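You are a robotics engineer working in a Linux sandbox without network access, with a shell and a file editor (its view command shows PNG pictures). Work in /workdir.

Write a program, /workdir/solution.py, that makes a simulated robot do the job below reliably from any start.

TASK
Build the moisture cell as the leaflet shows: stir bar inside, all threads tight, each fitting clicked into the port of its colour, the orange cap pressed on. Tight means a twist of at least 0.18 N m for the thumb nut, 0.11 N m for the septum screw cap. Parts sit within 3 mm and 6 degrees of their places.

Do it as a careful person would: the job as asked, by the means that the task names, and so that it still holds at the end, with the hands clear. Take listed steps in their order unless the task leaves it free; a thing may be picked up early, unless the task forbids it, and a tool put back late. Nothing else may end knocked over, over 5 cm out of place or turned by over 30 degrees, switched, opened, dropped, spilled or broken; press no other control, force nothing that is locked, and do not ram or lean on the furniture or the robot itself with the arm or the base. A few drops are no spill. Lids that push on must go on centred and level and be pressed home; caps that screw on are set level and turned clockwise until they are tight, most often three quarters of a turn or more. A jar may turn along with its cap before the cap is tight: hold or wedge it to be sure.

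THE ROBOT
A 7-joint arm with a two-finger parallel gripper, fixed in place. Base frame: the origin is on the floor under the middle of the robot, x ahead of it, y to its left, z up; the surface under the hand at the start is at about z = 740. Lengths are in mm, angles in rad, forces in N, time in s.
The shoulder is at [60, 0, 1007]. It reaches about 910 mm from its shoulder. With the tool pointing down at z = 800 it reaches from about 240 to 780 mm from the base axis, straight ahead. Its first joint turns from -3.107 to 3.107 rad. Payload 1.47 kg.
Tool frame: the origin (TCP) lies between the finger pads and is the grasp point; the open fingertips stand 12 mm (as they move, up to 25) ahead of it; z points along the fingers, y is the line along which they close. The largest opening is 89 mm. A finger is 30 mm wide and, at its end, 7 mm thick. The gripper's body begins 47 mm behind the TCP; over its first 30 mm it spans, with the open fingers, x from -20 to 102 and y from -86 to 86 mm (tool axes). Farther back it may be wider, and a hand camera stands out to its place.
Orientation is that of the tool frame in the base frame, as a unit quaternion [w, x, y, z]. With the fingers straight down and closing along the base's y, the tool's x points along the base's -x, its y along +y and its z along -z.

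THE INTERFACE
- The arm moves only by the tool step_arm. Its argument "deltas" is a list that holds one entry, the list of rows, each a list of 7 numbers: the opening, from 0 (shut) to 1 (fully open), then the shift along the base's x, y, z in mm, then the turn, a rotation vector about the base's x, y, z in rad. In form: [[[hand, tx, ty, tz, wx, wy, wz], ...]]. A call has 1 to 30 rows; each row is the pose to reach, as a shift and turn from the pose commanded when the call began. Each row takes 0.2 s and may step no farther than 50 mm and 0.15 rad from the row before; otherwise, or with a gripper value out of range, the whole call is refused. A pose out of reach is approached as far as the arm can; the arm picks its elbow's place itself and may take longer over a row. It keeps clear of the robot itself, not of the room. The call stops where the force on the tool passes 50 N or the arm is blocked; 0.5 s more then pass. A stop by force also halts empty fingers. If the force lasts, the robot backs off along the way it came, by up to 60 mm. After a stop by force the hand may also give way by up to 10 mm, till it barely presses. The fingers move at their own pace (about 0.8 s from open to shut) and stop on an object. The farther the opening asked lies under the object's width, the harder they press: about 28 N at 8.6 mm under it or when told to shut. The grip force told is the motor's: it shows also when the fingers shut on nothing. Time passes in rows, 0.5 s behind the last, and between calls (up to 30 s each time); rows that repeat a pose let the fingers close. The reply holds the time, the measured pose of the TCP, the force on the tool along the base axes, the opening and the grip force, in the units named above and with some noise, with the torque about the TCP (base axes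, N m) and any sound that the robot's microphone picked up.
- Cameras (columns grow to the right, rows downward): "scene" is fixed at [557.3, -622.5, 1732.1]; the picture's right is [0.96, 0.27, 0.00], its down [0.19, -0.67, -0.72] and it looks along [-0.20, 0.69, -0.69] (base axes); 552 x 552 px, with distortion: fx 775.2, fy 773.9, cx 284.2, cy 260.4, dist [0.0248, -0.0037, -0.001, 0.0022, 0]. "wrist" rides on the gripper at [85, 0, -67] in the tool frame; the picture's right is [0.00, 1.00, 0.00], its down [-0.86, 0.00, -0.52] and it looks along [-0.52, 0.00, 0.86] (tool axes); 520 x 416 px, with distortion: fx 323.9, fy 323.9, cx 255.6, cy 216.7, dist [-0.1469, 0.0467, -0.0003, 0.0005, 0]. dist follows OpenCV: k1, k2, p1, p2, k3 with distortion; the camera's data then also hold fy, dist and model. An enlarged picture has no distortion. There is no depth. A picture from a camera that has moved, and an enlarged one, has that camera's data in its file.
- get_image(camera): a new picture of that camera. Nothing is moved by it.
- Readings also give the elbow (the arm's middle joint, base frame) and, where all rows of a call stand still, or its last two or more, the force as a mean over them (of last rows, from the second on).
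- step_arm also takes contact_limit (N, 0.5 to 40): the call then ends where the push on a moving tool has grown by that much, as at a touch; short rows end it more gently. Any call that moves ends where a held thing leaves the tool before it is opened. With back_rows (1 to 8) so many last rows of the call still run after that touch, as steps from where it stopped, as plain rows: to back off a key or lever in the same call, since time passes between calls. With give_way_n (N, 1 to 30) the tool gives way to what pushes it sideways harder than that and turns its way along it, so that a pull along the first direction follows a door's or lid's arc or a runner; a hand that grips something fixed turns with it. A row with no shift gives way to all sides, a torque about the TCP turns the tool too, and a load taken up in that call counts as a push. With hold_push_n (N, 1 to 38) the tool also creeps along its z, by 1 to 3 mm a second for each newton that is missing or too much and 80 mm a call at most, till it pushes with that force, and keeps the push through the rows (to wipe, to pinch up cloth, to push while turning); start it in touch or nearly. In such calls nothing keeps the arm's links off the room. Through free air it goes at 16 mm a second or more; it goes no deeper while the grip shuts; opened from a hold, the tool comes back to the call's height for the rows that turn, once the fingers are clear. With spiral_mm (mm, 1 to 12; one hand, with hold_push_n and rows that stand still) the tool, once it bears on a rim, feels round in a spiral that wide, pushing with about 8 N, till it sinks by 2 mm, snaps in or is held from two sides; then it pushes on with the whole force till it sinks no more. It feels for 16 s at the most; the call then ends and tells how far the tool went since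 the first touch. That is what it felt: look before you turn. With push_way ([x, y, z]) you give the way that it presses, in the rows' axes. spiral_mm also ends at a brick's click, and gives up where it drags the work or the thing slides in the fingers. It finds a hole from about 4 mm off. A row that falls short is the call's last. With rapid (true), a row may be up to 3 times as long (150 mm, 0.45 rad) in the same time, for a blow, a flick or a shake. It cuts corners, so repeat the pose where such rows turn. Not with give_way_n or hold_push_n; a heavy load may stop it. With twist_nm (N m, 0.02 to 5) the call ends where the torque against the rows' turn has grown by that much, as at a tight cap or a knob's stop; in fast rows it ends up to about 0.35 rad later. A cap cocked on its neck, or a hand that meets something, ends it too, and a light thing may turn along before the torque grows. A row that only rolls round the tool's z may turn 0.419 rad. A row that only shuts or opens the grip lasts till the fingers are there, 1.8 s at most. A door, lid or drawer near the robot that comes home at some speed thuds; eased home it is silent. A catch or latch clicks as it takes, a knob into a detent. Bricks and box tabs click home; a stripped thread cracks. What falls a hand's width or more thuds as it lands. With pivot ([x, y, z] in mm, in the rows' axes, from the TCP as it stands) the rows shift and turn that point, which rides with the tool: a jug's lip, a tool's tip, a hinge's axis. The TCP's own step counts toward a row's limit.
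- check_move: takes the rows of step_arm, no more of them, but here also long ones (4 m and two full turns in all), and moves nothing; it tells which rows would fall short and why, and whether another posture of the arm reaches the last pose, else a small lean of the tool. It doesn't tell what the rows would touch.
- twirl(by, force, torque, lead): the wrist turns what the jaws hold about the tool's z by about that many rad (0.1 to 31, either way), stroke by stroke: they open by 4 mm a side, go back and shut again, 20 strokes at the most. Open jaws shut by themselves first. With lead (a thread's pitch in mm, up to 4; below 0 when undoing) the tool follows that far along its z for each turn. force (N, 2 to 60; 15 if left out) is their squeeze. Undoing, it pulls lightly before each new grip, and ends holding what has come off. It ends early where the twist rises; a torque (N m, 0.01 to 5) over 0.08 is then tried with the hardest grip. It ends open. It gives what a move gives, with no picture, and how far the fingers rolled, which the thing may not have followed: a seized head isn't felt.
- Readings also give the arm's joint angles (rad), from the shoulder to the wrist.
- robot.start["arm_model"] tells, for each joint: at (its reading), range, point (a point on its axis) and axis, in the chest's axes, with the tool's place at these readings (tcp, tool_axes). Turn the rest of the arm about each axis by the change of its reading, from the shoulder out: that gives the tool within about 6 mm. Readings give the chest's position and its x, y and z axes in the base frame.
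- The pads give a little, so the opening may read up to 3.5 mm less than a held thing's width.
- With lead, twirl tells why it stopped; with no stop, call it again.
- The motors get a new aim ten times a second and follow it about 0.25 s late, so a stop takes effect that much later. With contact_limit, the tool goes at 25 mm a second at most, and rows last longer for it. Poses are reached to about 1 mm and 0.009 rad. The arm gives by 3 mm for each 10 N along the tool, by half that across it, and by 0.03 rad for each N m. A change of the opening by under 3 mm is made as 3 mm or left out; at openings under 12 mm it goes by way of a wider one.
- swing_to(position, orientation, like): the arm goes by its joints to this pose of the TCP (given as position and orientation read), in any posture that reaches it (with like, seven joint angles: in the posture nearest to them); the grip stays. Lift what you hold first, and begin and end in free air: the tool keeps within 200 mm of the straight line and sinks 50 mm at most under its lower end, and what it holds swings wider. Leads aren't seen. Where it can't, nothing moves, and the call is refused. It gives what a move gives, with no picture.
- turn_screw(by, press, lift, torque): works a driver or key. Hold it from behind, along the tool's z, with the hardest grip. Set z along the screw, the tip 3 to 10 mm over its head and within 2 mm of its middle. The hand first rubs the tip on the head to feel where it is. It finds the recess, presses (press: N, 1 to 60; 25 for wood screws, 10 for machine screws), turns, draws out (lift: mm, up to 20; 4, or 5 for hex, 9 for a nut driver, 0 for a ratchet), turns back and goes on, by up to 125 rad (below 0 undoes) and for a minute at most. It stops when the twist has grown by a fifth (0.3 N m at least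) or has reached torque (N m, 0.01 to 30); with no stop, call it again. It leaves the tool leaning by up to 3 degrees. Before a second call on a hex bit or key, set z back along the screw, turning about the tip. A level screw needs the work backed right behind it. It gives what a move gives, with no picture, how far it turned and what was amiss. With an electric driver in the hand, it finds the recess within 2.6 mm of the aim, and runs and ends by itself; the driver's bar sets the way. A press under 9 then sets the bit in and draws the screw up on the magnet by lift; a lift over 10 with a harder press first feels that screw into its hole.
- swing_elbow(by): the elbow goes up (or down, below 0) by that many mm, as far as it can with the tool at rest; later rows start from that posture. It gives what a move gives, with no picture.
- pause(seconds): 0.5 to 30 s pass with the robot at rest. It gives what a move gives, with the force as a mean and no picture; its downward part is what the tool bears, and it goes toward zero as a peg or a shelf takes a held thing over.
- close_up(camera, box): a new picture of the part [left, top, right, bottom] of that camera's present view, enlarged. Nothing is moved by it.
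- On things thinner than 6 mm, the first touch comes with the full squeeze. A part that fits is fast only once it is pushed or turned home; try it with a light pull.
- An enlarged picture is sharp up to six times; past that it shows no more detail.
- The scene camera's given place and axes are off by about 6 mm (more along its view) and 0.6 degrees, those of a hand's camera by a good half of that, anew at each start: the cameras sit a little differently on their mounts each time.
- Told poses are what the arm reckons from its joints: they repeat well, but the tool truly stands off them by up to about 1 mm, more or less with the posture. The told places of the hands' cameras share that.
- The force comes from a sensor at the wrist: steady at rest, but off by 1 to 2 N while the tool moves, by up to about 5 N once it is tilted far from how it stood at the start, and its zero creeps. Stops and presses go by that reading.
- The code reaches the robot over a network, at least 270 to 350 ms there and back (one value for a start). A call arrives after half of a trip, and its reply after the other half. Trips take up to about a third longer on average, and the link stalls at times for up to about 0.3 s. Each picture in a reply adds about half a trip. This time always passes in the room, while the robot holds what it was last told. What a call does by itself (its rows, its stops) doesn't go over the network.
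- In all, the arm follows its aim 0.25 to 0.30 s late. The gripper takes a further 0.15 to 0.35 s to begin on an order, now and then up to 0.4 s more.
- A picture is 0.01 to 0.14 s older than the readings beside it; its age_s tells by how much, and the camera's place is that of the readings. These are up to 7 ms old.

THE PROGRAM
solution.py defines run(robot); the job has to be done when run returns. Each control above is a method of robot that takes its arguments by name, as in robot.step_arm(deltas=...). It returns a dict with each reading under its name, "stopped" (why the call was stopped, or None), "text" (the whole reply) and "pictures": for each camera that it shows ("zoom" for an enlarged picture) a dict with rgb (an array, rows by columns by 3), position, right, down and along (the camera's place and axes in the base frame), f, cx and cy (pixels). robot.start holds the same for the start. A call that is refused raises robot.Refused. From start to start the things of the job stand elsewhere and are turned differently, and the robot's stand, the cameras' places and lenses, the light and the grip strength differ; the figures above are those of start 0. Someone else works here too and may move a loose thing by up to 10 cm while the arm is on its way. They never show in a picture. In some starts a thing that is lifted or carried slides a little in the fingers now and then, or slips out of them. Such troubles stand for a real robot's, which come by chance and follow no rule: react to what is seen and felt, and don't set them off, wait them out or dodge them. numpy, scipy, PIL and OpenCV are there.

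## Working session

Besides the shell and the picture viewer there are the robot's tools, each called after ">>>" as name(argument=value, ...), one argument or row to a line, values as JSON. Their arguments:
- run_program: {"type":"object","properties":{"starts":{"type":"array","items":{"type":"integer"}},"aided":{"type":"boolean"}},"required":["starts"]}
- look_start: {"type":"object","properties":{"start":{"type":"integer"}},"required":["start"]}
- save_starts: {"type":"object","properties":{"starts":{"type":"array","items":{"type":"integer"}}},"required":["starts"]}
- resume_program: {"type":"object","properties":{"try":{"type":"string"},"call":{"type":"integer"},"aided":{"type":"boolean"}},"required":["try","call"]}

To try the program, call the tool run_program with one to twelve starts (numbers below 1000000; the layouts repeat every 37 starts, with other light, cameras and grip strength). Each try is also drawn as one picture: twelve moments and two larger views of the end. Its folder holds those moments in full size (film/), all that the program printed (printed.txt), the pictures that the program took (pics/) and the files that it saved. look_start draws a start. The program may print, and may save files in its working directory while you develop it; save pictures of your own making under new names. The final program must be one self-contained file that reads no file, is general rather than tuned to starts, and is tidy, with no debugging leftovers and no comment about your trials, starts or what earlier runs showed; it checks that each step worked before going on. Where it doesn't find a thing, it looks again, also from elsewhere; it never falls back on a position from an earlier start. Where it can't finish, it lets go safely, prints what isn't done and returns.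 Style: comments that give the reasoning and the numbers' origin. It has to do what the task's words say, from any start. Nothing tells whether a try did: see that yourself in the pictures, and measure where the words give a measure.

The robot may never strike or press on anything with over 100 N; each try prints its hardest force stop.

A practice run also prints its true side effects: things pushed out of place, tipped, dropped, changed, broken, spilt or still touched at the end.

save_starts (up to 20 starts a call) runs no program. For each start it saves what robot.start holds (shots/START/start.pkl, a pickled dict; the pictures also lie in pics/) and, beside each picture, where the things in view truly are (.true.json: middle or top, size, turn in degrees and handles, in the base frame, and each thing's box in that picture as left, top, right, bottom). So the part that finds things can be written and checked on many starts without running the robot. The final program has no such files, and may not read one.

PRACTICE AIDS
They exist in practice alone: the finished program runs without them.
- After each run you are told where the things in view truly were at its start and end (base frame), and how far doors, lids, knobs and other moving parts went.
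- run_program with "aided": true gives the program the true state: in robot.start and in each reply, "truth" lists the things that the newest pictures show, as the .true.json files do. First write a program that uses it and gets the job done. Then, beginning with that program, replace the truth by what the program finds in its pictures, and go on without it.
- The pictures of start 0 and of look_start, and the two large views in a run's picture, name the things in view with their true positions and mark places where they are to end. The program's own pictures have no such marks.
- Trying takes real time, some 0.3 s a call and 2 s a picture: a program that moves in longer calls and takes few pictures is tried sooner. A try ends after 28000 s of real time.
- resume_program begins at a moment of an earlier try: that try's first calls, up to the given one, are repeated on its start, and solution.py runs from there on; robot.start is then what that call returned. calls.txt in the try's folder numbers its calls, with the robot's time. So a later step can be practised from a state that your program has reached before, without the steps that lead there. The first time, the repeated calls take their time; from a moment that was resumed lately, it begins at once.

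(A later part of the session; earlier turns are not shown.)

```bash
cd /workdir && cat src/40_arm* src/50_bench*
```

```text
# ---------------------------------------------------------------- the arm

FULL_OPEN = 89.0


class Trouble(Exception):
    """A step went wrong in a way that a fresh attempt may mend."""


def tips_ahead(width):
    """How far the fingertips stand ahead of the TCP: they swing on 55 mm links, from 12 to 25."""
    return math.sqrt(55 ** 2 - (width / 2 - 8.9) ** 2) - 30


def tool_down(p, yaw, pitch=0.0):
    """Fingers down, the camera's side towards `yaw`; a pitch swings the fingers towards that side."""
    return Pose(p, np.column_stack([heading(yaw), heading(yaw - math.pi / 2), -UP]) @ turn(EY * pitch))


def finger_solids(width):
    tip = tips_ahead(width)
    return [block for side in (-1, 1) for block in (
        Block((-16.5, 16.5), (side * width / 2, side * (width / 2 + 9)), (tip - 45, tip)),
        Block((-16.5, 16.5), (side * (width / 2 + 6), side * (width / 2 + 16)), (tip - 62, tip - 14)),
        Block((-14, 14), (side * (width / 2 + 6), side * (width / 2 + 40)), (tip - 72, tip - 48)))]


def lattice(x, y, z, spacing):
    """Points on the faces of a box."""
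    axes = [np.linspace(a, b, max(2, math.ceil(abs(b - a) / spacing) + 1)) for a, b in (x, y, z)]
    points = np.array(list(itertools.product(*axes)))
    return points[((points == points[0]) | (points == points[-1])).any(1)]


# Body, camera, camera bracket and the box on the far side, in tool axes.
HAND_BODY = np.vstack([lattice((-21, 21), (-50, 50), (-85, -47), 13), lattice((-34, 34), (-50, 50), (-155, -95), 20),
                       lattice((68, 108), (-15, 15), (-100, -54), 13), lattice((35, 68), (-7, 7), (-140, -100), 14),
                       lattice((-64, -30), (-21, 21), (-137, -82), 14)])


@functools.cache
def hand_points(width):
    """Points on the hand at an opening (whole mm), each with the room that it needs round it."""
    tip, points, room = tips_ahead(width), [], []
    for rise in (0, 3, 7, 12, 18, 25, 33, 42, 52, 61):
        # A finger is 7 mm thick at its end and thickens towards its joint; its corners are rounded.
        half = 12.5 if rise == 0 else 15.5
        ring = lattice((-half, half), (width / 2, width / 2 + 7 + 0.42 * rise), (0, 0), 4.5)[::2]
        ring = ring[(np.abs(ring[:, 0]) == half) | (ring[:, 1] == ring[0, 1]) | (ring[:, 1] == ring[-1, 1])
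                    | (rise == 0)]
        points.append(ring + UP * (tip - rise))
        room.append(np.full(len(ring), 0.5 + 0.05 * rise))
    joint, elbow = np.array([0, width / 2 + 33, tip - 61]), np.array([0, 58 + 0.33 * width, -52 - 0.3 * width])
    link = np.array([joint + (elbow - joint) * t + EX * x for t in np.linspace(0, 1, 4) for x in (-8, 8)])
    finger = np.vstack(points + [link])
    room = np.concatenate(room + [np.full(len(link), 7.0)])
    return (np.vstack([finger, finger * [1, -1, 1], HAND_BODY]),
            np.concatenate([room, room, np.full(len(HAND_BODY), 7.0)]))


class Linkage:
    """The arm's joints as robot.start describes them; all methods take many postures at once."""

    def __init__(self, start):
        model, chest = start['arm_model'], np.array(start['chest position'])
        self.at = np.array(model['at'])
        self.low, self.high = np.array(model['range']).T
        self.points, self.axes = np.array(model['point']) + chest, unit(model['axis'])
        self.tool = Pose(model['tcp'] + chest, Rotation.from_matrix(np.transpose(model['tool_axes'])).as_matrix())
        self.shoulder = self.points[1]
        # Past these bends the hand would come near the forearm.
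        self.low[5], self.high[5] = max(self.low[5], -1.5), min(self.high[5], 2.3)
        self.shunned = []  # postures to which the robot has refused to swing

    def forward(self, q):
        """Tool axes and places, and the joints' points and axes."""
        R, p = np.tile(np.eye(3), (len(q), 1, 1)), np.zeros((len(q), 3))
        points, axes = [], []
        for k, (point, axis) in enumerate(zip(self.points, self.axes)):
            points.append(R @ point + p)
            axes.append(R @ axis)
            K, a = np.cross(np.eye(3), axis), (q[:, k] - self.at[k])[:, None, None]
            R = R @ (np.eye(3) + np.sin(a) * K + (1 - np.cos(a)) * (K @ K))
            p = points[-1] - R @ point
        return R @ self.tool.R, R @ self.tool.p + p, np.stack(points, 1), np.stack(axes, 1)

    def inverse(self, poses, seed=None):
        """Elbow-up postures for tool poses, and how awkward each is (infinite if out of reach)."""
        want_R, want_p = np.array([pose.R for pose in poses]), np.array([pose.p for pose in poses])
        if seed is None:
            wrist = want_p - 240 * want_R[:, :, 2] - self.shoulder
            q = np.tile([0, 0, 0, 1.7, 0, 1.3, 0.0], (len(poses), 1))
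            q[:, 0] = np.arctan2(wrist[:, 1], wrist[:, 0])
            # Roll the hand as it would be rolled after standing the wanted pose upright.
            level = [shortest_turn(pose.axis, -UP) @ pose.R[:, 0] for pose in poses]
            q[:, 6] = wrap(q[:, 0] - [bearing(x) for x in level])
            q[:, 5] -= 1.2 * (want_R[:, :2, 2] * unit(wrist[:, :2])).sum(1)
        else:
            q = np.tile(np.array(seed, float), (len(poses), 1))
        for k in range(45):
            q = np.clip(q, self.low + 0.06, self.high - 0.06)
            R, p, points, axes = self.forward(q)
            # Lengths count in units of 300 mm, to weigh about as much as angles.
            miss = np.hstack([(want_p - p) / 300, Rotation.from_matrix(want_R @ R.transpose(0, 2, 1)).as_rotvec()])
            J = np.concatenate([np.cross(axes, p[:, None] - points) / 300, axes], 2).transpose(0, 2, 1)
            wish = (np.maximum(self.low + 0.35 - q, 0) - np.maximum(q - self.high + 0.35, 0)) * 0.8
            if seed is None:
                wish[:, 2] -= 0.25 * q[:, 2]
            wish *= k < 35
            grown = J @ J.transpose(0, 2, 1) + np.eye(6) * (0.02 if k < 12 else 0.001)
            step = wish + (J.transpose(0, 2, 1) @ np.linalg.solve(grown, miss[..., None] - J @ wish[..., None]))[..., 0]
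            q = q + step * np.minimum(1, 0.4 / np.maximum(np.abs(step).max(1, keepdims=True), 1e-9))
        room = np.minimum(q - self.low, self.high - q).min(1)
        weakest = np.linalg.svd(J, compute_uv=False)[:, -1]
        # Awkward are joints near their ends, a stretched arm, and an elbow far back where no camera sees it.
        awkward = (8 * np.maximum(0.4 - room, 0) + 25 * np.maximum(0.22 - weakest, 0) + 0.3 * q[:, 2] ** 2
                   + 0.2 * q[:, 4] ** 2 + 6 * np.maximum(-0.55 - q[:, 1], 0))
        for posture in self.shunned:
            awkward += 6 * (np.abs(q - posture)[:, :6].max(1) < 0.25)
        return q, np.where((np.abs(miss).max(1) < 1e-3) & (room > 0.05) & (q[:, 3] > 0.6), awkward, np.inf)

    def pose(self, q):
        R, p, _, _ = self.forward(np.array([q]))
        return Pose(p[0], R[0])

    def limbs(self, q):
        """Balls that enclose the wrist, the forearm and the elbow: centres and radii."""
        R, p, points, _ = (a[0] for a in self.forward(np.array([q])))
        wrist = [p - R[:, 2] * back for back in (170, 210, 250)]
        forearm = np.linspace(points[5], points[3], 8)
        return np.vstack([wrist, forearm]), np.array([52] * 3 + [62, 62] + [75] * 6)


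class Arm:
    """The robot's controls in terms of poses."""

    def __init__(self, robot):
        self.robot, self.reading = robot, robot.start
        self.linkage = Linkage(robot.start)
        self.opening = min(FULL_OPEN, self.reading['width'] + 0.5)
        self.lens = View(robot.start['pictures']['wrist'])
        self.camera_in_tool = self.linkage.tool.inverse() * self.lens.told
        self.mount = Pose()
        self.heard = ''

    def call(self, control, **arguments):
        try:
            reply = getattr(self.robot, control)(**arguments)
        except self.robot.Refused as refusal:
            raise Trouble(f'{control} was refused: {refusal}') from refusal
        if 'position' in reply:
            self.reading = reply
        self.heard += ' '.join(line for line in reply['text'].splitlines() if line.startswith('heard'))
        return reply

    @property
    def pose(self):
        w, x, y, z = self.reading['orientation']
        return Pose(self.reading['position'], Rotation.from_quat([x, y, z, w]).as_matrix())

    @property
    def posture(self):
        return np.array(self.reading['joint angles'])

    @property
    def width(self):
        return self.reading['width']

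    @property
    def force(self):
        return np.array(self.reading.get('mean force', self.reading['wrist_force']))

    def rows(self, steps, **options):
        """Runs rows of (shift, turn) from the commanded pose; gives why it stopped, or None."""
        hand = self.opening / FULL_OPEN
        return self.call('step_arm', deltas=[[[hand, *map(float, step)] for step in steps]], **options)['stopped']

    def shift(self, shift, rotvec=(0, 0, 0), stride=30.0, **options):
        """A straight move by so much, `stride` mm a row."""
        move = np.concatenate([shift, rotvec])
        count = max(1, math.ceil(norm(shift) / stride), math.ceil(norm(rotvec) / 0.12))
        for first in range(0, count, 30):
            stopped = self.rows([move * (k + 1) / count for k in range(min(30, count - first))], **options)
            if stopped:
                return stopped
        return None

    def move(self, pose, stride=30.0, **options):
        now = self.pose
        return self.shift(pose.p - now.p, rotvec_of(pose.R @ now.R.T), stride, **options)

    def settle(self, pose, point=(0, 0, 0), within=0.4):
        """Nudges the tool till a point that rides with it stands over its place.

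        The joints stick by up to a millimetre, but the reading shows where they stopped."""
        for attempt in range(6):
            miss = pose(point) - self.pose(point)
            if norm(miss[:2]) < within + 0.05 * attempt and abs(miss[2]) < 0.8:
                break
            self.shift(miss * 0.8)

    def grip(self, opening):
        self.opening = float(np.clip(opening, 0, FULL_OPEN))
        self.rows(np.zeros((2, 6)))

    def swing(self, q):
        pose = self.linkage.pose(q)
        x, y, z, w = Rotation.from_matrix(pose.R).as_quat().tolist()
        try:
            return self.call('swing_to', position=pose.p.tolist(), orientation=[w, x, y, z], like=q.tolist())['stopped']
        except Trouble:
            self.linkage.shunned.append(q)
            raise

    def camera_at(self, tool):
        return tool * self.camera_in_tool * self.mount

    def viewpoint(self, point, distance, yaw, pitch=0.0):
        """The tool pose that has a point on the camera's axis, at a distance."""
        camera = self.camera_at(tool_down((0, 0, 0), yaw, pitch))
        return tool_down(point - camera.axis * distance - camera.p, yaw, pitch)

    def look(self, points=None, border=0.0):
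        """A picture of the hand camera, enlarged to frame some points with a border (mm) if given."""
        if points is None:
            picture = self.call('get_image', camera='wrist')['pictures']['wrist']
        else:
            camera, size = self.camera_at(self.pose), self.lens.size
            pixels = self.lens.project(np.atleast_2d(points), camera)
            pad = border * self.lens.focal[0] / max(camera.local(np.atleast_2d(points))[:, 2].mean(), 50)
            # Beyond six times an enlargement shows no more detail.
            half = size / 2 * np.clip(((np.ptp(pixels, axis=0) + 2 * pad) / size).max(), 1 / 6, 1)
            centre = np.clip((pixels.min(0) + pixels.max(0)) / 2, half, size - half)
            box = np.round([*(centre - half), *(centre + half)]).astype(int).tolist()
            picture = self.call('close_up', camera='wrist', box=box)['pictures']['zoom']
        # The camera's told place and the tool's differ by a millimetre or so; all is reckoned from the tool's.
        view = View(picture)
        view.tool = Pose(self.pose.p, view.told.R @ self.camera_in_tool.R.T)
        view.told = view.tool * self.camera_in_tool
        view.camera = view.told * self.mount
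        view.fingers = [(finger_solids(self.width), view.tool)]
        return view


# ---------------------------------------------------------------- the bench and moving over it

BENCH_LEVEL = 740.0


@functools.cache
def husk(kind):
    """Points on the outside of a part, for keeping it clear of other things while it is carried."""
    return np.vstack([solid.edges(np.array([1e4, 0, 0]), 6)[0] for solid in kind.solids])


class Bench:
    """What is known to stand where."""

    def __init__(self, shoulder):
        self.level = BENCH_LEVEL
        self.base, self.leaflet = Thing(BASE), Thing(LEAFLET)
        self.stands = [Thing(kind) for kind in STANDS]
        self.parts = [Thing(kind) for kind in PARTS]
        self.column = Thing(Kind('robot', [Lathe([(-400, 100), (80, 100)])]), Pose(shoulder))

    def things(self):
        every = [self.base, self.leaflet, self.column, *self.stands, *self.parts]
        return [thing for thing in every if thing.pose is not None]

    def part(self, kind):
        return next(thing for thing in self.parts if thing.kind is kind)

    def gaps(self, points, need, skip=(), enough=40.0):
        """The gaps between balls (centres, radii) and all things but those to skip, up to `enough`."""
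        need = np.broadcast_to(need, points.shape[:-1]).ravel()
        cloud = points.reshape(-1, 3)
        gaps = np.full(len(cloud), float(enough))
        for thing in self.things():
            if thing in skip:
                continue
            reach = norm(thing.kind.hull.half) + need.max() + enough
            k = np.flatnonzero(np.abs(cloud[:, 0] - thing.middle[0]) < reach)
            k = k[np.abs(cloud[k, 1] - thing.middle[1]) < reach]
            if len(k):
                own = thing.pose.local(cloud[k])
                near = thing.kind.hull.distance(own) - need[k] < gaps[k]
                k, own = k[near], own[near]
            for solid in thing.kind.solids if len(k) else ():
                gaps[k] = np.minimum(gaps[k], solid.distance(own) - need[k])
        return gaps.reshape(points.shape[:-1])

    def room(self, points, need, skip=()):
        return float(self.gaps(points, need, skip).min())

    def shapes(self, skip=()):
        return [(thing.kind.solids, thing.pose) for thing in self.things() if thing not in skip]

    def screens(self, eye, point, radius, skip=()):
        """The things that may hide a ball from the eye."""
        line, need = np.linspace(point, eye, 40), np.linspace(radius, 0, 40) + 5
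        return [(thing.kind.solids, thing.pose) for thing in self.things() if thing not in skip
                and (thing.kind.hull.distance(thing.pose.local(line)) < need).any()]

    def resting(self, kind, rest, point, yaw):
        """The pose of a thing that rests on the bench with its middle over a point."""
        R = turn(UP * yaw) @ turn(EY * {'lying': math.pi / 2, 'inverted': math.pi}.get(rest, 0))
        height = {'lying': kind.radius, 'racked': RACK_TOP + kind.middle[2] - kind.grip[1] if kind.grip else 0}
        return Pose([*point[:2], self.level + height.get(rest, kind.middle[2])] - R @ kind.middle, R)


class Pilot:
    """Takes the hand, and what it carries, from place to place without touching anything."""

    def __init__(self, arm, bench):
        self.arm, self.bench, self.linkage = arm, bench, arm.linkage
        self.carried, self.seat = None, None  # the thing in the hand, and its pose in tool axes

    def gap(self, tool, q=None):
        """The least gap between the arm, with its load, and the bench or anything on it."""
        points, need = hand_points(round(self.arm.width))
        if self.carried:
            load = self.seat(husk(self.carried.kind))
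            points, need = np.vstack([points, load]), np.concatenate([need, np.zeros(len(load))])
        points = tool(points)
        gap = min(self.bench.room(points, need, (self.carried,)), np.min(points[:, 2] - need) - self.bench.level)
        return gap if q is None else min(gap, self.limb_gap(q))

    def limb_gap(self, q):
        points, need = self.linkage.limbs(q)
        return min(self.bench.room(points, need, (self.carried, self.bench.column)),
                   np.min(points[:, 2] - need) - self.bench.level)

    def clear_way(self, a, b, margin):
        """Whether the straight way between two postures keeps a margin (mm) all along."""
        # No point of the hand moves by more than these many mm for each radian of a joint.
        length = np.abs(b - a) @ [800, 800, 500, 600, 250, 280, 130]
        return all(self.gap(self.linkage.pose(q), q) >= margin
                   for q in np.linspace(a, b, math.ceil(length / 45) + 2))

    def raised(self, q, lift):
        """The posture with the tool lifted, and drawn in if it is far out; None if there is none."""
        tool = self.linkage.pose(q)
        inward = unit((self.linkage.shoulder - tool.p) * [1, 1, 0])
        postures, awkward = self.linkage.inverse([tool.shifted(UP * lift + inward * pull) for pull in (0, 50, 110)], q)
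        return next((posture for posture, cost in zip(postures, awkward) if cost < np.inf), None)

    def headroom(self, tool, margin):
        """How far the tool has to rise to have a margin all round."""
        return next((lift for lift in range(0, 200, 15) if self.gap(tool.shifted(UP * lift)) >= margin), 0)

    def travel(self, goal, posture=None):
        """Rises straight up till it is clear, swings over, and sinks straight down to the goal."""
        arm = self.arm
        if posture is None:
            (posture,), (awkward,) = self.linkage.inverse([goal])
            if awkward == np.inf:
                raise Trouble('a pose is out of reach')
        lift = self.headroom(arm.pose, 24)
        if lift and arm.shift(UP * lift):
            raise Trouble('the hand met something on its way up')
        drop = self.headroom(goal, 24)
        start, end = arm.posture, self.raised(posture, drop) if drop else posture
        for a, b in itertools.pairwise(self.route(start, posture if end is None else end)):
            # Short swings stay near the way that was checked.
            count = math.ceil(np.max(np.abs(b - a) / [0.9, 0.8, 1.0, 1.0, 1.5, 1.2, 3.2]))
            for q in np.linspace(a, b, count + 1)[1:]:
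                if arm.swing(q):
                    raise Trouble('the arm was stopped on its way')
        if norm(goal.p - arm.pose.p) > 2 and arm.move(goal):
            raise Trouble('the hand met something on its way down')

    def route(self, start, end):
        """Postures from start to end between which the arm can swing freely."""
        margin = min(20, *(self.gap(self.linkage.pose(q), q) - 3 for q in (start, end)))
        lifts = (0, 70, 140, 240)
        lifted = functools.cache(lambda k, lift: self.raised((start, end)[k], lift))
        for first, last in sorted(itertools.product(lifts, lifts), key=sum):
            stops = [start] + [lifted(k, lift) for k, lift in enumerate((first, last)) if lift] + [end]
            if all(q is not None for q in stops) and all(
                    self.clear_way(a, b, margin) for a, b in itertools.pairwise(stops)):
                return stops
        raise Trouble('no clear way was found')

    def go_to_any(self, poses):
        """Goes to the easiest of some tool poses, the earlier ones preferred; tells if one was reached."""
        postures, awkward = self.linkage.inverse(poses)
        for k in np.argsort(awkward + 0.4 * np.arange(len(poses))):
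            if awkward[k] < 5 and self.gap(poses[k], postures[k]) > 15:
                with contextlib.suppress(Trouble):
                    self.travel(poses[k], postures[k])
                    return True
        return False
```

```bash
cd /workdir && cat src/60_finding* src/70_grasps*
```

```text
# ---------------------------------------------------------------- finding things

LEVEL_MOVES = freedoms([EX, EY], [UP])


def peaks(image, size):
    """The pixels where spots about `size` across stand out from their surroundings, clearest first."""
    spots = cv2.GaussianBlur(image, (0, 0), size / 2.8) - 0.8 * cv2.GaussianBlur(image, (0, 0), size)
    rows, columns = np.nonzero((spots >= cv2.dilate(spots, np.ones((int(size * 0.7) | 1,) * 2))) & (spots > 0.015))
    return [np.array([columns[k], rows[k]], float) for k in np.argsort(-spots[rows, columns])[:60]]


def yaws_of(kind, rest):
    """Turns to try, so close that the ends of the thing are never over 3 mm off."""
    period, arm = (2 * math.pi, kind.height / 2) if rest == 'lying' else (kind.period, kind.radius)
    return np.linspace(0, period, max(1, math.ceil(period * arm / 6)), endpoint=False)


def calibrate(views, base):
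    """The hand camera's true place on its mount, and the base's pose, from views of its ring and studs."""
    mount_moves, base_moves = freedoms(np.eye(3), np.eye(3) / 10), freedoms(np.eye(3), [UP])
    apparent = []
    for view in views:
        view.camera = view.told
        # The told camera is off by up to 12 mm, so each view first finds the base for itself.
        guesses = [base.shifted(view.camera.axis * depth) for depth in (-8, 0, 8)]
        pose, _ = search(view, BASE_MARKS, None, guesses, 25, 0.8)
        apparent.append(fit([view], BASE_MARKS, pose, base_moves, (3, 2, 1, 0.6))[0])

    def unpack(x):
        return nudged(Pose(), mount_moves, x[:6], np.zeros(3)), nudged(base, base_moves, x[6:], base.p)

    x = np.zeros(10)
    for reach, softness in ((0.8, 30), (1.5, 0.6), (1.0, 0.6), (0.6, 0.6), (0.4, 0.6)):
        pairs = [match_edges(view, BASE_MARKS, pose, reach) for view, pose in zip(views, apparent)]

        def misfit(y):
            mount, pose = unpack(y)
            return np.concatenate([((view.project(pose(points), view.told * mount) - found) * normals).sum(1)
                                   / view.scale(base.p) for view, (points, found, normals, _) in zip(views, pairs)])

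        weights = np.concatenate([pair[3] for pair in pairs])
        for soft in (softness, 0.6):
            x = solve(misfit, x, weights, soft, np.full(10, 0.01))
        mount, pose = unpack(x)
        apparent = [pose] * len(views)
        for view in views:
            view.camera = view.told * mount
    return mount, pose, float(np.average(np.abs(misfit(x)) < 0.6, weights=weights + 0.1))


class Finder:
    """Finds things in wide pictures of the bench."""

    def __init__(self, bench):
        self.bench = bench
        self.area = None  # the outline of the bench top
        self.mistakes = []  # (kind, point) where a close look did not bear a find out

    def find_base(self, view):
        """The base shows as a blue ring, 68 mm across; the turn comes from its block and studs."""
        best, best_score, level = None, 0.3, self.bench.level
        blobs, count = ndimage.label(ndimage.binary_dilation(view.shade('blue') > 0.3))
        for rows, columns in ndimage.find_objects(blobs):
            point = view.at_height([(columns.start + columns.stop) / 2, (rows.start + rows.stop) / 2], level + 40)
            if 50 < (columns.stop - columns.start) / view.scale(point) < 100:
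                poses = [upright([*point[:2], level], yaw) for yaw in np.radians(np.arange(0, 360, 5))]
                pose, score = search(view, BASE.solids, None, poses, 8)
                if score > best_score:
                    best, best_score = fit([view], BASE.solids, pose, LEVEL_MOVES, (5, 3, 2))[0], score
        return best

    def find_leaflet(self, views):
        """The leaflet stands behind the base and faces it."""
        base = self.bench.base.pose
        view = min(views, key=lambda view: norm((view.eye - base.p)[:2]))
        pose = base * upright([0, 200, 0]) * LEAFLET_LEAN
        for radius, span in ((130, 0.5), (45, 0.15), (12, 0.04)):
            poses = [pose.turned(turn(UP * yaw), pose.p) for yaw in np.linspace(-span, span, 25)]
            pose, _ = search(view, LEAFLET_FACE, None, poses, radius, radius / 25)
        self.bench.leaflet.pose = fit(views, LEAFLET_FACE, pose, LEVEL_MOVES, (4, 2))[0] * LEAFLET_LEAN.inverse()

    def find_area(self, views):
        """Outlines the bench: the patches of plain ground that reach up to the base."""
        base = self.bench.base.pose
        cells = base(np.moveaxis(np.mgrid[-700:700:4, -400:400:4, 0:1], 0, -1)[:, :, 0])
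        votes = np.zeros(cells.shape[:2])
        for view in views:
            pixels = view.project(cells)
            u, v = np.moveaxis(np.clip(np.round(pixels), 0, view.size - 1).astype(int), -1, 0)
            _, saturation, brightness = np.moveaxis(view.hsv(1)[v, u], -1, 0)
            open_view = view.shows(pixels) & ~view.covered(view.fingers + self.bench.shapes(), 6)[v, u]
            votes += open_view * np.where((saturation < 0.1) & (np.abs(brightness - 1) < 0.22), 1, -1)
        patches, _ = ndimage.label(ndimage.binary_opening(votes > 0, iterations=3))
        beside_base = patches[np.linalg.norm(cells - base.p, axis=-1) < 220]
        top = np.isin(patches, beside_base[beside_base > 0])
        self.area = cv2.boxPoints(cv2.minAreaRect(cells[top][:, :2].astype(np.float32)))

    def inside(self, point):
        """How far (mm) a point lies inside the bench's edge."""
        return cv2.pointPolygonTest(self.area, tuple(map(float, point[:2])), True)

    def seeds(self, views, kind):
        """Places worth trying, as (view, point): unexplained spots of the kind's colour and size."""
        size = 2 * min(kind.hull.half[:2])
        z = self.bench.level + min(kind.height, 3 * size)
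        found = []
        for view in views:
            image = np.maximum(view.slopes(1).max(0) - 0.15, 0)
            if kind.skin:
                image = image * cv2.dilate(view.shade(kind.skin[0][0]), np.ones((3, 3)))
            image = image * ~view.covered(view.fingers + self.bench.shapes(self.holders(kind)), 2.5)
            scale = view.scale(view.at_height(view.centre, z))
            points = [view.at_height(pixel, z) for pixel in peaks(image, min(size, 16 if kind is LID else 99) * scale)]
            found += [(view, point) for point in points if self.inside(point) > 0][:6 if kind.period else 12]
        return found

    def holders(self, kind):
        """The things that may take up the same place: the rack and what stands in it."""
        rack = self.bench.stands[0]
        if kind is rack.kind:
            return [part for part in self.bench.parts if 'racked' in part.kind.rests]
        return [rack] if 'racked' in kind.rests else []

    def find(self, thing, views, rests):
        """Looks for a thing in some views, and sets its pose if it is there."""
        kind, size = thing.kind, norm(thing.kind.hull.half)

        def screen(point):
            for view in views:
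                view.screens = self.bench.screens(view.eye, point, size)

        rough = []
        for view, point in self.seeds(views, kind):
            screen(point)
            poses = [self.bench.resting(kind, rest, point, self.bench.base.pose.yaw + yaw)
                     for rest in rests for yaw in yaws_of(kind, rest)]
            rough.append(search(view, kind.solids, kind.skin, poses, 6 + 0.55 * size, size / 30))
        best, best_score = None, 0.0
        for pose, _ in sorted(rough, key=lambda found: -found[1])[:6]:
            screen(pose(kind.middle))
            pose, _ = fit(views, kind.solids, pose, LEVEL_MOVES, (3, 2, 1.5))
            score = evidence(views, kind.solids, kind.skin, pose)
            if score > best_score and self.plausible(kind, pose):
                best, best_score = pose, score
        # Clear glass, and parts that stand half hidden in the rack, show fewer of their edges.
        thing.pose = best if best_score > (0.25 if kind is GLASS or 'racked' in rests else 0.35) else None
        note('find', kind.name, best_score)

    def plausible(self, kind, pose):
        """Whether a thing could be there: on the bench, in no other thing, and not shown wrong before."""
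        middle, skip = pose(kind.middle), self.holders(kind)
        return (self.inside(middle) > -12 and self.bench.room(pose(husk(kind)), 0, skip) > -2.5
                and self.bench.room(middle[None], 0, skip) > 2.5
                and not any(other is kind and norm(point - middle) < 12 for other, point in self.mistakes))


# ---------------------------------------------------------------- choosing a grasp

SPINS = np.arange(24) * math.pi / 12
RING_WALL = 40.7  # a flat pad bridges 3 mm of the ring's inside, so the jaws' middle lies on this radius


def lies(pose):
    return abs(pose.axis[2]) < 0.7


def spun(kind, pose):
    """Poses that can't be told from this one; a lying part's have their y level, for the jaws to close along."""
    if kind.period:
        return [pose]
    if not lies(pose):
        return [pose * upright((0, 0, 0), spin) for spin in SPINS]
    level = unit(np.cross(UP, pose.axis))
    poses = [Pose(pose.p, np.column_stack([np.cross(y, pose.axis), y, pose.axis])) for y in (level, -level)]
    return poses + [p * Pose(2 * kind.middle, turn(EY * math.pi)) for p in poses if kind in (BAR, SIEVE)]


class Hold:
    """A way to take a part: the tool's pose in the part's frame, and the width between the pads."""

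    def __init__(self, tool, width, cost):
        self.tool, self.width, self.cost = tool, width, cost

    @property
    def coaxial(self):
        return self.tool.axis[2] < -0.999 and norm(self.tool.p[:2]) < 0.5


def pinches(kind, ends):
    """Holds across a part's axis that suit the poses at both ends of a move, the best first.

    Each is given by the tool's tilt against that axis and by the place of the fingertips' middle."""
    width, low, high = kind.grip
    stretch = np.outer(np.arange(low + 0.5, high), UP)
    tips = np.array([(side, 0, h) for side in range(-15, 16) for h in np.arange(low - 12, high + 12)], float)
    holds = []
    for tilt in np.arange(-16, 16) * math.pi / 16:
        R = tool_down((0, 0, 0), 0, tilt).R
        fits, cost = np.ones(len(tips), bool), 0.0
        for pose in ends:
            down = EX * np.sign(tilt) if lies(pose) else -UP * np.sign(pose.axis[2])
            # The lower corner of the fingertips stays 1.2 mm off the bench, or off what the part goes into.
            floor = kind.radius if lies(pose) else -low if down[2] < 0 else kind.height
            lean = angle_between(R[:, 2], down) if down.any() else math.pi
            fits &= (tips @ down + 14 * abs(R[:, 0] @ down) <= floor - 1.2) & (lean < (1.2 if pose is ends[0] else 1.6))
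            cost += 0.8 * lean ** 2 + 0.5 * (lean > 0.1)
        across, _, ahead = np.moveaxis((stretch - tips[fits, None]) @ R, -1, 0)
        # The pads' flat is 26 wide and 36 long; the longer their line of touch, the surer the hold.
        touch = (np.abs(across) < 13) & (ahead < 0) & (ahead > -36)
        length = np.maximum(touch.sum(1), 0.1)
        cost = cost + 14 / length + 0.07 * np.abs((across * touch).sum(1) / length) + 0.01 * (ahead < -25).sum(1)
        taken = set()
        for tip, price in sorted(zip(tips[fits][length >= 4], cost[length >= 4]), key=lambda pair: pair[1]):
            cell = round(tip[0] / 5), (tip[2] - low) // 5
            if cell not in taken:
                taken.add(cell)
                holds.append(Hold(Pose(tip - R[:, 2] * tips_ahead(width), R), width, price))
    if kind is RING:
        holds = [Hold(hold.tool.shifted(EY * y), width, hold.cost) for hold in holds for y in (RING_WALL, -RING_WALL)
                 if abs(hold.tool(UP * tips_ahead(width))[0]) < 9]
    if kind is LID:
        holds = [Hold(upright((0, 0, 0), spin) * hold.tool, width, hold.cost) for hold in holds for spin in SPINS]
    return sorted(holds, key=lambda hold: hold.cost)


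def end_holds(kind):
    """Holds on the two ends of a part that lies where the fingers don't fit beside it."""
    width, holds = 2 * kind.hull.half[2], []
    for way, lean, side, rise in itertools.product((1, -1), (0, 0.25, -0.25), (0, 5, -5, 10, -10), (1.2, 4.2)):
        R = np.column_stack([way * EY, way * UP, EX]) @ turn(EY * lean)
        tip = np.array([kind.radius - rise - 14 * abs(math.sin(lean)), side, kind.middle[2]])
        depth = (tip - kind.middle) @ R[:, 2]
        if width < FULL_OPEN - 10 and depth > 2.5:
            holds.append(Hold(Pose(tip - R[:, 2] * tips_ahead(width), R), width, 2 + 0.08 * abs(side) + 8 / depth))
    return holds


class Approach:
    """The hand at one end of a move: the part's pose as it is spun for that, the posture and the opening."""

    def __init__(self, pose=None, posture=None, opening=0.0, cost=math.inf):
        self.pose, self.posture, self.opening, self.cost = pose, posture, opening, cost


class Site:
    """One end of a move: a part's pose, the things that the hand may come near there, and the gaps
    beside each pad that are tried, the widest first."""

    def __init__(self, pilot, kind, pose, skip, spares):
        self.pilot, self.pose, self.poses, self.skip, self.spares = pilot, pose, spun(kind, pose), skip, spares
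        self.reached = {}
        self.caution = 1.0  # the share of its usual margins that the hand keeps

    def postures(self, hold):
        """Postures and their awkwardness for each spin; holds with one tilt differ too little to matter."""
        key = hold.tool.R.round(2).tobytes(), round(hold.tool.p[1] / 30)
        if key not in self.reached:
            self.reached[key] = self.pilot.linkage.inverse([pose * hold.tool for pose in self.poses])
        return self.reached[key]

    def tightness(self, tools, opening):
        """The price of coming straight down to each tool pose: infinite where the hand would touch."""
        bench, (points, need) = self.pilot.bench, hand_points(round(opening))
        points, need = np.array([tool(points) for tool in tools]), need * self.caution
        gap = np.where((points[..., 2] - need).min(1) > bench.level - 0.5, 5.0, -1.0)
        for lift in (0, 4, 20, 45):
            free = gap > 0
            if free.any():
                found = bench.gaps(points[free] + UP * lift, need, self.skip, 5).min(1)
                # What lies just under the fingertips does no harm, so only a touch counts at the very end.
                gap[free] = np.minimum(gap[free], found if lift else np.where(found > 0, 5, -1))
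        return np.where(gap > 0, 0.12 * (5 - gap) ** 2, np.inf)

    def approach(self, hold, budget=12.0):
        """The cheapest approach with a hold; its cost is infinite if none is within the budget."""
        tools, (postures, awkward) = [pose * hold.tool for pose in self.poses], self.postures(hold)
        best = Approach()
        for spare in self.spares:
            opening, costs = min(hold.width + 2 * spare, FULL_OPEN), awkward + 0.2 * (self.spares[0] - spare)
            worth = np.flatnonzero(costs < min(budget, best.cost - 0.1))
            if len(worth):
                costs[worth] += self.tightness([tools[k] for k in worth], opening)
            for k in sorted(worth[costs[worth] < min(budget, best.cost)], key=costs.__getitem__):
                (posture,), (exact,) = self.pilot.linkage.inverse([tools[k]], postures[k])
                if exact < awkward[k] + 1.5 and self.pilot.limb_gap(posture) > 0:
                    best = Approach(self.poses[k], posture, opening, costs[k])
                    break
        return best


def source(pilot, thing):
    return Site(pilot, thing.kind, thing.pose, (thing,), (7, 5, 3.5))


def destination(pilot, thing, goal, hosts=()):
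    return Site(pilot, thing.kind, goal, (thing, *hosts), (5, 3.2))


def best_hold(holds, start, end, budget=12.0):
    """The cheapest of some holds that works at both sites, with the approach at the first; or None."""
    best = None
    for hold in holds:
        if hold.cost > budget:
            break
        if hold.cost + start.postures(hold)[1].min() + end.postures(hold)[1].min() < budget:
            cost = hold.cost + end.approach(hold, budget - hold.cost).cost
            taking = start.approach(hold, budget - cost) if cost < budget else Approach()
            if taking.pose:
                best, budget = (hold, taking), cost + taking.cost - 0.25  # only a clear gain is worth more search
    return best


def holds_for(kind, pose, goal):
    """The holds with which a part may be built in: threads are turned about the tool's axis, and the soft ring
    keeps its shape only between upright pads."""
    holds = pinches(kind, (pose, goal))
    if kind in (NUT, SCREW_CAP):
        return [hold for hold in holds if hold.coaxial]
    return [hold for hold in holds if kind is not RING or hold.tool.axis[2] < -0.999]


def free_spots(pilot, finder, thing):
    """Points on the bench in easy reach that have much room round them, the best first."""
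    bench, shoulder = pilot.bench, pilot.linkage.shoulder * [1, 1, 0]
    points = np.array([shoulder + heading(a) * r + UP * (bench.level + 10)
                       for r in range(380, 661, 20) for a in np.arange(0, 2 * math.pi, 20 / r)])
    points = points[[finder.inside(point) > thing.kind.radius + 50 for point in points]]
    room = bench.gaps(points, 0, (thing,), 130)
    merit = room - 0.05 * np.linalg.norm(points - thing.middle, axis=1) - 0.1 * np.abs(
        np.linalg.norm((points - shoulder)[:, :2], axis=1) - 500)
    spots = []
    for k in np.argsort(-merit):
        if room[k] > norm(thing.kind.hull.half[:2]) + 25 and all(norm(points[k] - spot) > 110 for spot in spots):
            spots.append(points[k])
    return spots[:4]


def ways_out(pilot, thing, rest, caution):
    """Holds, each with its approach, by which a part can be lifted and put down to rest so; the best first."""
    kind, start = thing.kind, source(pilot, thing)
    start.caution = caution
    holds = pinches(kind, (thing.pose, pilot.bench.resting(kind, rest, (0, 0), 0)))
    if rest == 'lying' and lies(thing.pose):
        holds += end_holds(kind)
    ways, budget = [], 14.0
    for hold in sorted(holds, key=lambda hold: hold.cost):
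        taking = start.approach(hold, budget - hold.cost) if hold.cost < budget else Approach()
        if taking.pose:
            ways.append((hold, taking))
            budget = min(budget, hold.cost + taking.cost + 1.5)
    return sorted(ways, key=lambda way: way[0].cost + way[1].cost)


def parking_rests(thing):
    """How a part may be put down. One that is upside down has to be laid on its side first."""
    if not lies(thing.pose):
        return ('upright',) if thing.pose.axis[2] > 0 else ('lying',)
    return ('upright', 'lying') if thing.kind in (NUT, SCREW_CAP) else ('lying',)


def parking(pilot, finder, thing):
    """The approach to a pose on the open bench from which a part is easy to take, with the hold and the
    approach that lift it from where it is; or None."""
    for caution, rest in itertools.product((1.0, 0.4), parking_rests(thing)):
        ways = ways_out(pilot, thing, rest, caution)[:8]
        for spot in free_spots(pilot, finder, thing) if ways else ():
            # A lying part is easiest to stand up when its lower end points away from the robot.
            inward = bearing(pilot.linkage.shoulder - spot)
            for yaw in inward + np.array([0, 0.7, -0.7, 1.4, -1.4]) if rest == 'lying' else [thing.pose.yaw]:
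                pose = pilot.bench.resting(thing.kind, rest, spot, yaw)
                end = destination(pilot, thing, pose)
                for hold, taking in ways:
                    if (placing := end.approach(hold, 2.5)).pose:
                        return placing, hold, taking
    return None
```

```bash
cd /workdir && cat src/80_eyes* src/85_hands*
```

```text
# ---------------------------------------------------------------- looking

SHIFTS = freedoms(np.eye(3))
LEVEL_SHIFTS = freedoms([EX, EY])


class Eyes:
    """Takes the hand camera round, and keeps the bench's record true."""

    def __init__(self, pilot):
        self.pilot, self.arm, self.bench = pilot, pilot.arm, pilot.bench
        self.finder = Finder(self.bench)
        self.bench_colour = None
        self.lost = {}  # for each part whose place is unknown, the point where it was last

    def wide_view(self, point, yaws, distance=450):
        """The bench round a point, with wide open fingers; None if no such view is in reach."""
        self.arm.grip(FULL_OPEN)
        # With a pitch of 0.54 the camera looks straight down.
        poses = [self.arm.viewpoint(point, distance, yaw, pitch) for yaw in yaws for pitch in (0.54, 0.35, 0.7, 0.15)]
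        return self.arm.look() if self.pilot.go_to_any(poses) else None

    def wide_views(self, stations, aside=0.0):
        """Views of places given in the base's frame, taken from the nearer end of the row on."""
        base = self.bench.base.pose
        points = [base([x, y, 0]) for x, y in stations]
        if norm(points[-1] - self.arm.pose.p) < norm(points[0] - self.arm.pose.p):
            points.reverse()
        views = [self.wide_view(point, [base.yaw + math.pi / 2 + aside]) for point in points]
        return [view for view in views if view]

    def first_glances(self):
        yield View(self.arm.robot.start['pictures']['scene'])
        shoulder = self.arm.linkage.shoulder * [1, 1, 0] + UP * self.bench.level
        for way in bearing(self.arm.pose.p - shoulder) + np.array([0, 0.7, -0.7, -1.4, -2.1]):
            if view := self.wide_view(shoulder + heading(way) * 480, [way], 480):
                yield view
                yield View(self.arm.call('get_image', camera='scene')['pictures']['scene'])

    def get_bearings(self):
        """Finds the base and the leaflet, calibrates the hand camera on the base, and finds all else."""
        arm, bench = self.arm, self.bench
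        bench.base.pose = next(filter(None, map(self.finder.find_base, self.first_glances())), None)
        if bench.base.pose is None:
            raise Trouble('the base was not found')
        # The fingers hide all but the middle 240 mm of the near side, so the stations are 220 apart.
        views = self.wide_views([(x, -35) for x in (-330, -110, 110, 330)])
        if len(views) < 2:
            raise Trouble('the bench could not be surveyed')
        base = bench.base.pose
        nearest = min(views, key=lambda view: norm(view.eye - base.p))
        guesses = [base.turned(turn(UP * yaw), base.p) for yaw in (-0.04, 0, 0.04)]
        base = fit([nearest], BASE.solids, search(nearest, BASE.solids, None, guesses, 35)[0], LEVEL_MOVES, (4, 2))[0]
        bench.base.pose = base
        self.finder.find_leaflet(views)
        arm.mount, bench.base.pose, agreement = calibrate(views + self.views_round_base(), base)
        if agreement < 0.5:
            raise Trouble('the hand camera could not be calibrated')
        bench.level = bench.base.pose.p[2] - BASE_SINK
        self.finder.find_leaflet(views)
        for view in views:
            view.balance(bench.shapes())
        self.bench_colour = np.median([np.median(view.bench_colour.reshape(-1, 3), axis=0) for view in views], axis=0)
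        self.finder.find_area(views)
        things = bench.parts[:10] + bench.stands + bench.parts[10:]
        self.identify(things, views, 1)
        self.search_bench(things, views)

    def views_round_base(self):
        """Close views of the base's ring and studs from all sides, upright and leaning."""
        arm, base = self.arm, self.bench.base.pose
        marks = base(np.vstack([solid.corners() for solid in BASE_MARKS]))
        outward = bearing(base.p - arm.linkage.shoulder)
        return [arm.look(marks, 15) for aside, pitch in ((-2.4, 0.1), (-1.4, 0.8), (0, 0.1), (1.4, 0.8), (2.4, 0.1))
                if self.pilot.go_to_any([arm.viewpoint(base([0, 10, 75]), distance, outward + aside, pitch)
                                         for distance in (215, 250, 290)])]

    def identify(self, things, views, ways=3):
        """Looks in some views for those of the things that are missing, resting in up to so many ways."""
        for thing in things:
            if thing.pose is None:
                self.finder.find(thing, views, thing.kind.rests[:max(ways, 2 * (thing.kind is SIEVE))])

    def search_bench(self, things, views=()):
        """Goes over the bench from other sides till none of the things is missing."""
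        views = list(views)
        for stations, aside in (([(x, -110) for x in (-400, -200, 0, 200, 400)], 0.0),
                                ([(x, 110) for x in (-330, -110, 110, 330)], 0.5),
                                ([(x, 0) for x in (-420, -210, 0, 210, 420)], -0.7)):
            if all(thing.pose for thing in things):
                return
            fresh = self.wide_views(stations, aside)
            for view in fresh:
                view.balance(self.bench.shapes())
            views = views[-4:] + fresh
            self.identify(things, views)

    def find_again(self, thing):
        """Looks for a thing that isn't where it was: first round that place, then all over the bench."""
        point, thing.pose = thing.middle if thing.pose else self.lost.pop(thing, None), None
        if point is not None:
            point = point * [1, 1, 0] + UP * self.bench.level
            outward = bearing(point - self.arm.linkage.shoulder)
            if view := self.wide_view(point, outward + np.array([0, 0.8, -0.8]), 380):
                view.balance(self.bench.shapes())
                self.identify([thing], [view])
        self.search_bench([thing])
        if thing.pose is None:
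            raise Trouble(f'the {thing.kind.name} was not found')

    def close_up(self, points, border, skip):
        """An enlarged picture of some points, with all things but those to skip as screens."""
        view = self.arm.look(points, border)
        view.bench_colour = self.bench_colour
        middle = np.mean(points, axis=0)
        view.screens = self.bench.screens(view.eye, middle, np.linalg.norm(points - middle, axis=1).max(), skip)
        return view

    def inspect(self, thing):
        """Measures a loose part from close by; gives its pose, or None if it isn't within 12 mm."""
        kind, pose = thing.kind, thing.pose
        view = self.close_up(pose(husk(kind)), 18, (thing,))
        view.balance(self.bench.shapes())
        turns = lies(pose) or kind.period
        guesses = [pose.turned(turn(UP * yaw), thing.middle) for yaw in (np.linspace(-0.24, 0.24, 9) if turns else [0])]
        pose, _ = search(view, kind.solids, kind.skin, guesses, 12, 0.35)
        pose, share = fit([view], kind.solids, pose, LEVEL_MOVES if turns else LEVEL_SHIFTS)
        score = evidence([view], kind.solids, kind.skin, pose, 0.8)
        note('inspect', kind.name, pose.p - thing.pose.p, share, score, show=(view, kind.solids, pose))
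        return pose if score > 0.2 else None

    def sight(self, host, view):
        """How far from its recorded place a fixed thing appears: the arm's own error differs from posture
        to posture, by about 0.5 mm. Nought if the picture doesn't tell."""
        solids = BASE_MARKS if host.kind is BASE else host.kind.solids
        found, _ = search(view, solids, None, [host.pose], 2.0, 0.3)
        found, share = fit([view], solids, found, SHIFTS, (1.0, 0.6, 0.4, 0.3), (1, 1, 10))
        drift = (found.p - host.pose.p) * [1, 1, 0]
        note('sight', host.kind.name, found.p - host.pose.p, share, show=(view, solids, found))
        return drift if share > 0.45 and norm(drift) < 2.5 else np.zeros(3)

    def in_hand(self, view):
        """The carried part's pose in tool axes as a picture shows it, and how well its edges fit.

        The pads keep it in their middle plane, so it can slide and swing in that but hardly otherwise."""
        kind, tool = self.pilot.carried.kind, view.tool
        x, y, z = tool.R.T
        pose, moves = tool * self.pilot.seat, freedoms([x, y, z], [x, y, z])
        firm = 0.3 if kind in (LID, RING) else 20
        fits = []
        for slide, swing in itertools.product((0, 3, 7), (0, 0.1, -0.1)):
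            guess = pose.turned(turn(y * swing), tool(UP * 15)).shifted(-UP * slide)
            found, share = fit([view], kind.solids, guess, moves, (2, 1.2, 0.7, 0.4, 0.3), (0.3, 1, 0.3, firm, 0.3, firm))
            fits.append((share - 0.008 * slide - 0.2 * abs(swing), found))
        share, pose = max(fits, key=lambda pair: pair[0])
        note('in hand', (tool.inverse() * pose).p - self.pilot.seat.p,
             rotvec_of((tool.inverse() * pose).R @ self.pilot.seat.R.T), share, show=(view, kind.solids, pose))
        return tool.inverse() * pose, share

    def stations_round(self, thing, pose):
        """Stays where it is, then goes to look at a part on the cell from two more sides."""
        yield
        arm, middle, points = self.arm, pose(thing.kind.middle), pose(husk(thing.kind))
        used = [bearing(arm.camera_at(arm.pose).p - middle)]

        def covered(tool):
            eye = arm.camera_at(tool).p
            return np.mean(np.any([hidden(place.local(points), place.local(eye), solids)
                                   for solids, place in self.bench.shapes((thing,))], axis=0))

        for _ in range(2):
            yaws = [yaw for yaw in SPINS[::2] if all(abs(wrap(yaw - other)) > 0.7 for other in used)]
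            if self.pilot.go_to_any(sorted((arm.viewpoint(middle, 215, yaw, -0.15) for yaw in yaws), key=covered)):
                used.append(arm.pose.yaw)
                yield

    def on_cell(self, thing, goal, host):
        """The pose in which a part stands at or over its place, from where the hand is; None if it isn't seen."""
        kind = thing.kind
        # The drying tube is clear, so the sieve shows through it.
        skip = (thing, host) if kind is SIEVE else (thing,)
        view = self.close_up(goal(husk(kind)), 20, (thing, host))
        view.screens.append((kind.solids, goal))
        goal = goal.shifted(self.sight(host, view))
        view.screens = self.bench.screens(view.eye, goal(kind.middle), norm(kind.hull.half) + 15, skip)
        # One picture hardly tells height from distance, but the small parts have next to no sideways play.
        sideways = 1 if kind in (GLASS, RING, LID) else 30
        poses = [fit([view], kind.solids, goal.shifted(UP * height), SHIFTS, (1.5, 0.8, 0.4, 0.3),
                     (sideways, sideways, 0.01))[0] for height in (0, 3, 6, 9, 13)]
        scores = [evidence([view], kind.solids, kind.skin, pose, 0.4) for pose in poses]
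        pose = poses[int(np.argmax(scores))]
        note('on cell', kind.name, pose.p - goal.p, np.array(scores), show=(view, kind.solids, pose))
        return pose if max(scores) > 0.2 else None

    def bar_in_glass(self, glass):
        """Looks straight down into the glass; gives the pose of the stir bar on its floor, or None."""
        arm, floor = self.arm, glass.pose(UP * (GLASS_FLOOR + BAR.radius))
        for yaw in arm.pose.yaw + np.array([0, 1.6, -1.6]):
            if self.pilot.go_to_any([arm.viewpoint(floor, 250, yaw + aside, 0.54) for aside in (0, 0.5, -0.5, 1, -1)]):
                view = self.close_up(floor[None], 32, (glass,))
                view.screens = []
                poses = [upright(floor, spin) * Pose(-EX * BAR.middle[2], turn(EY * math.pi / 2)) for spin in SPINS[:12]]
                pose, _ = search(view, BAR.solids, None, poses, 18)
                pose, share = fit([view], BAR.solids, pose, LEVEL_MOVES)
                note('bar', pose(BAR.middle) - floor, share, evidence([view], BAR.solids, None, pose, 0.4),
                     show=(view, BAR.solids, pose))
                if share > 0.5:
                    return pose
        return None


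# ---------------------------------------------------------------- handling

class Hands:
    """Takes parts up, brings them to their places, and presses and screws them home."""

    def __init__(self, eyes):
        self.eyes, self.pilot, self.arm, self.bench = eyes, eyes.pilot, eyes.arm, eyes.bench
        self.hold, self.origin = None, None  # how the carried part is held, and the approach that took it

    @property
    def load(self):
        """The pose of the carried part."""
        return self.arm.pose * self.pilot.seat

    @property
    def holding(self):
        """The pads give by up to 3.5 mm; empty fingers go on to the opening asked, 8 mm or more under the width."""
        return self.arm.width > self.hold.width - 4.5

    def check_hold(self):
        if not self.holding:
            raise Trouble(f'the {self.pilot.carried.kind.name} slipped out of the fingers')

    def feel_down(self, distance, limit=4.0, stride=5.0):
        """Sinks till it has gone so far or the push has grown by the limit; gives how much was left to go."""
        end = self.arm.pose.p[2] - distance
        self.arm.shift(-UP * distance, stride=stride, contact_limit=limit)
        return self.arm.pose.p[2] - end

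    def push(self, distance, force):
        """Pushes down over a distance with up to a force, and takes the load off again.

        Arm and pads yield a millimetre for each 2 N or so, and the rows allow for that."""
        arm, resting = self.arm, self.arm.force[2]
        way = distance + force / 1.6
        if not arm.shift(-UP * way, stride=max(1.2, way / 29.5), contact_limit=force):
            arm.shift(UP * max(arm.force[2] - resting, 0) / 2.2)

    def feel_round(self, force):
        """Finds an opening on whose rim the carried part has caught."""
        self.arm.rows(np.zeros((2, 6)), hold_push_n=force, spiral_mm=3, push_way=[0, 0, -1])

    def take(self, thing, hold, taking):
        """Grasps a part after a close look at it. If it has moved, records that and tells so with False."""
        arm, pilot = self.arm, self.pilot
        thing.pose = taking.pose
        arm.grip(taking.opening)
        tool = thing.pose * hold.tool
        above = tool.shifted(UP * pilot.headroom(tool, 10))
        lookouts = [above.shifted(-tool.axis * back) for back in (30, 15, 0)]
        postures, awkward = arm.linkage.inverse(lookouts, taking.posture)
        k = next((k for k in (0, 1) if awkward[k] < np.inf and pilot.gap(lookouts[k], postures[k]) > 8), 2)
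        pilot.travel(lookouts[k], postures[k])
        pose = self.eyes.inspect(thing)
        if pose is None:
            self.eyes.find_again(thing)
            return False
        moved = np.linalg.norm(pose(husk(thing.kind)) - thing.pose(husk(thing.kind)), axis=1).max()
        thing.pose, tool = pose, pose * hold.tool
        if moved > 4 or (moved > 1.2 and np.isinf(source(pilot, thing).tightness([tool], taking.opening)[0])):
            return False
        self.origin = Approach(pose, taking.posture, taking.opening)
        self.close_on(thing, hold, tool, above.p[2] - tool.p[2])
        return True

    def close_on(self, thing, hold, tool, height):
        """Comes down from a height to a tool pose, and shuts the fingers on the part there."""
        arm, tip = self.arm, UP * tips_ahead(hold.width)
        arm.move(tool.shifted(UP * height))
        arm.settle(tool.shifted(UP * height), tip, 0.7)
        left = self.feel_down(arm.pose.p[2] - tool.p[2])
        if left > 2.5:
            raise Trouble(f'the fingers met something on their way to the {thing.kind.name}')
        arm.settle(tool.shifted(UP * max(left, 0)), tip, 0.7)
        arm.grip(max(hold.width - 10, 0) if hold.width > 22 else 0)
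        if not -4.5 < arm.width - hold.width < 2:
            arm.grip(self.origin.opening)
            raise Trouble(f'the fingers did not close on the {thing.kind.name}')
        # Shutting has drawn the part into the middle between the pads.
        seat = arm.pose.inverse() * thing.pose
        anchor = hold.tool(tip)
        self.pilot.carried, self.pilot.seat, self.hold = thing, seat.shifted(-EY * seat(anchor)[1]), hold
        thing.pose = None

    def carry(self, placing, height, host=None):
        """Carries the part to a height over the pose that an approach gives, and looks how it sits in the
        fingers. Gives that pose as the same picture has it, so that the camera's errors cancel."""
        pilot, kind = self.pilot, self.pilot.carried.kind
        tool = (placing.pose * pilot.seat.inverse()).shifted(UP * height)
        (posture,), _ = self.arm.linkage.inverse([tool], placing.posture)
        pilot.travel(tool, posture)
        self.check_hold()
        view = self.eyes.close_up(np.vstack([self.load(husk(kind)), placing.pose(husk(kind))]), 15, (host,))
        seat, share = self.eyes.in_hand(view)
        if share > 0.45:
            # A swing of under 0.025 rad is within the fit's scatter.
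            swung = norm(rotvec_of(seat.R @ pilot.seat.R.T)) > 0.025 or kind is LID
            pilot.seat = seat if swung else pilot.seat.shifted(seat(kind.middle) - pilot.seat(kind.middle))
        if host is None or kind is LID:  # the lid hides the studs
            return placing.pose
        view.screens.append((kind.solids, self.load))
        return placing.pose.shifted(self.eyes.sight(host, view))

    def aim(self, goal, height, point=(0, 0, 0)):
        """Brings a point of the carried part exactly over its goal."""
        tool = goal.shifted(UP * height) * self.pilot.seat.inverse()
        if self.arm.move(tool, 15):
            raise Trouble(f'the hand was stopped with the {self.pilot.carried.kind.name} in it')
        self.arm.settle(tool, self.pilot.seat(point), 0.3)

    def left(self, goal):
        """How far the carried part still stands over its goal."""
        self.check_hold()
        return self.load.p[2] - goal.p[2]

    def let_go(self, opening, pose):
        """Opens the fingers on a part that then rests in a pose, and rises clear of it."""
        thing, self.pilot.carried = self.pilot.carried, None
        thing.pose = pose
        self.arm.grip(opening)
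        self.rise()

    def rise(self):
        if self.arm.shift(UP * max(40, self.pilot.headroom(self.arm.pose, 24))):
            raise Trouble('the hand met something on its way up')

    def set_down(self, placing):
        """Sets the carried part on the bench or into the rack."""
        entry = self.pilot.carried.kind.grip[1] * (placing.pose.p[2] > self.bench.level + 3 and not lies(placing.pose))
        self.carry(placing, entry + 25)
        self.aim(placing.pose, entry + 6)
        self.feel_down(entry + 9, stride=2.5)
        self.let_go(placing.opening, placing.pose)

    def press(self, thing, pose):
        """Presses a part home from above with the shut fingertips: harder than the pads' friction would allow."""
        arm, kind = self.arm, thing.kind
        site = Site(self.pilot, kind, pose, (thing,), (0,))
        tips = UP * (kind.height + tips_ahead(0))
        holds = [Hold(tool_down(tips + EX * aside, 0), 0, 0) for aside in (0, 4, -4, 7, -7)]
        hold, coming = next(((hold, coming) for hold in holds if (coming := site.approach(hold)).pose), (None, None))
        if hold is None:
            raise Trouble(f'there is no room to press on the {kind.name}')
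        arm.grip(0)
        above = (coming.pose * hold.tool).shifted(UP * 16)
        self.pilot.travel(above, arm.linkage.inverse([above], coming.posture)[0][0])
        arm.settle(above, UP * tips_ahead(0), 0.7)
        left = self.feel_down(19, stride=2.5) - 3
        # The stop comes a little late, which brings the 40 N that can be asked up to the 45 N of the stiffest fits.
        self.push(max(left, 0) + 4, 40)
        note('pressed', left, arm.pose.p[2] - above.p[2] + 16, arm.heard)
        self.rise()

    def twirl(self, angle, lead, torque):
        """Turns a threaded part clockwise; gives how far, and whether the twist rose to the torque."""
        reply = self.arm.call('twirl', by=angle, force=15, torque=torque, lead=lead)
        self.arm.opening = self.arm.width + 0.3
        return abs(reply['fingers rolled']), 'torque asked' in (reply['stopped'] or '')
```

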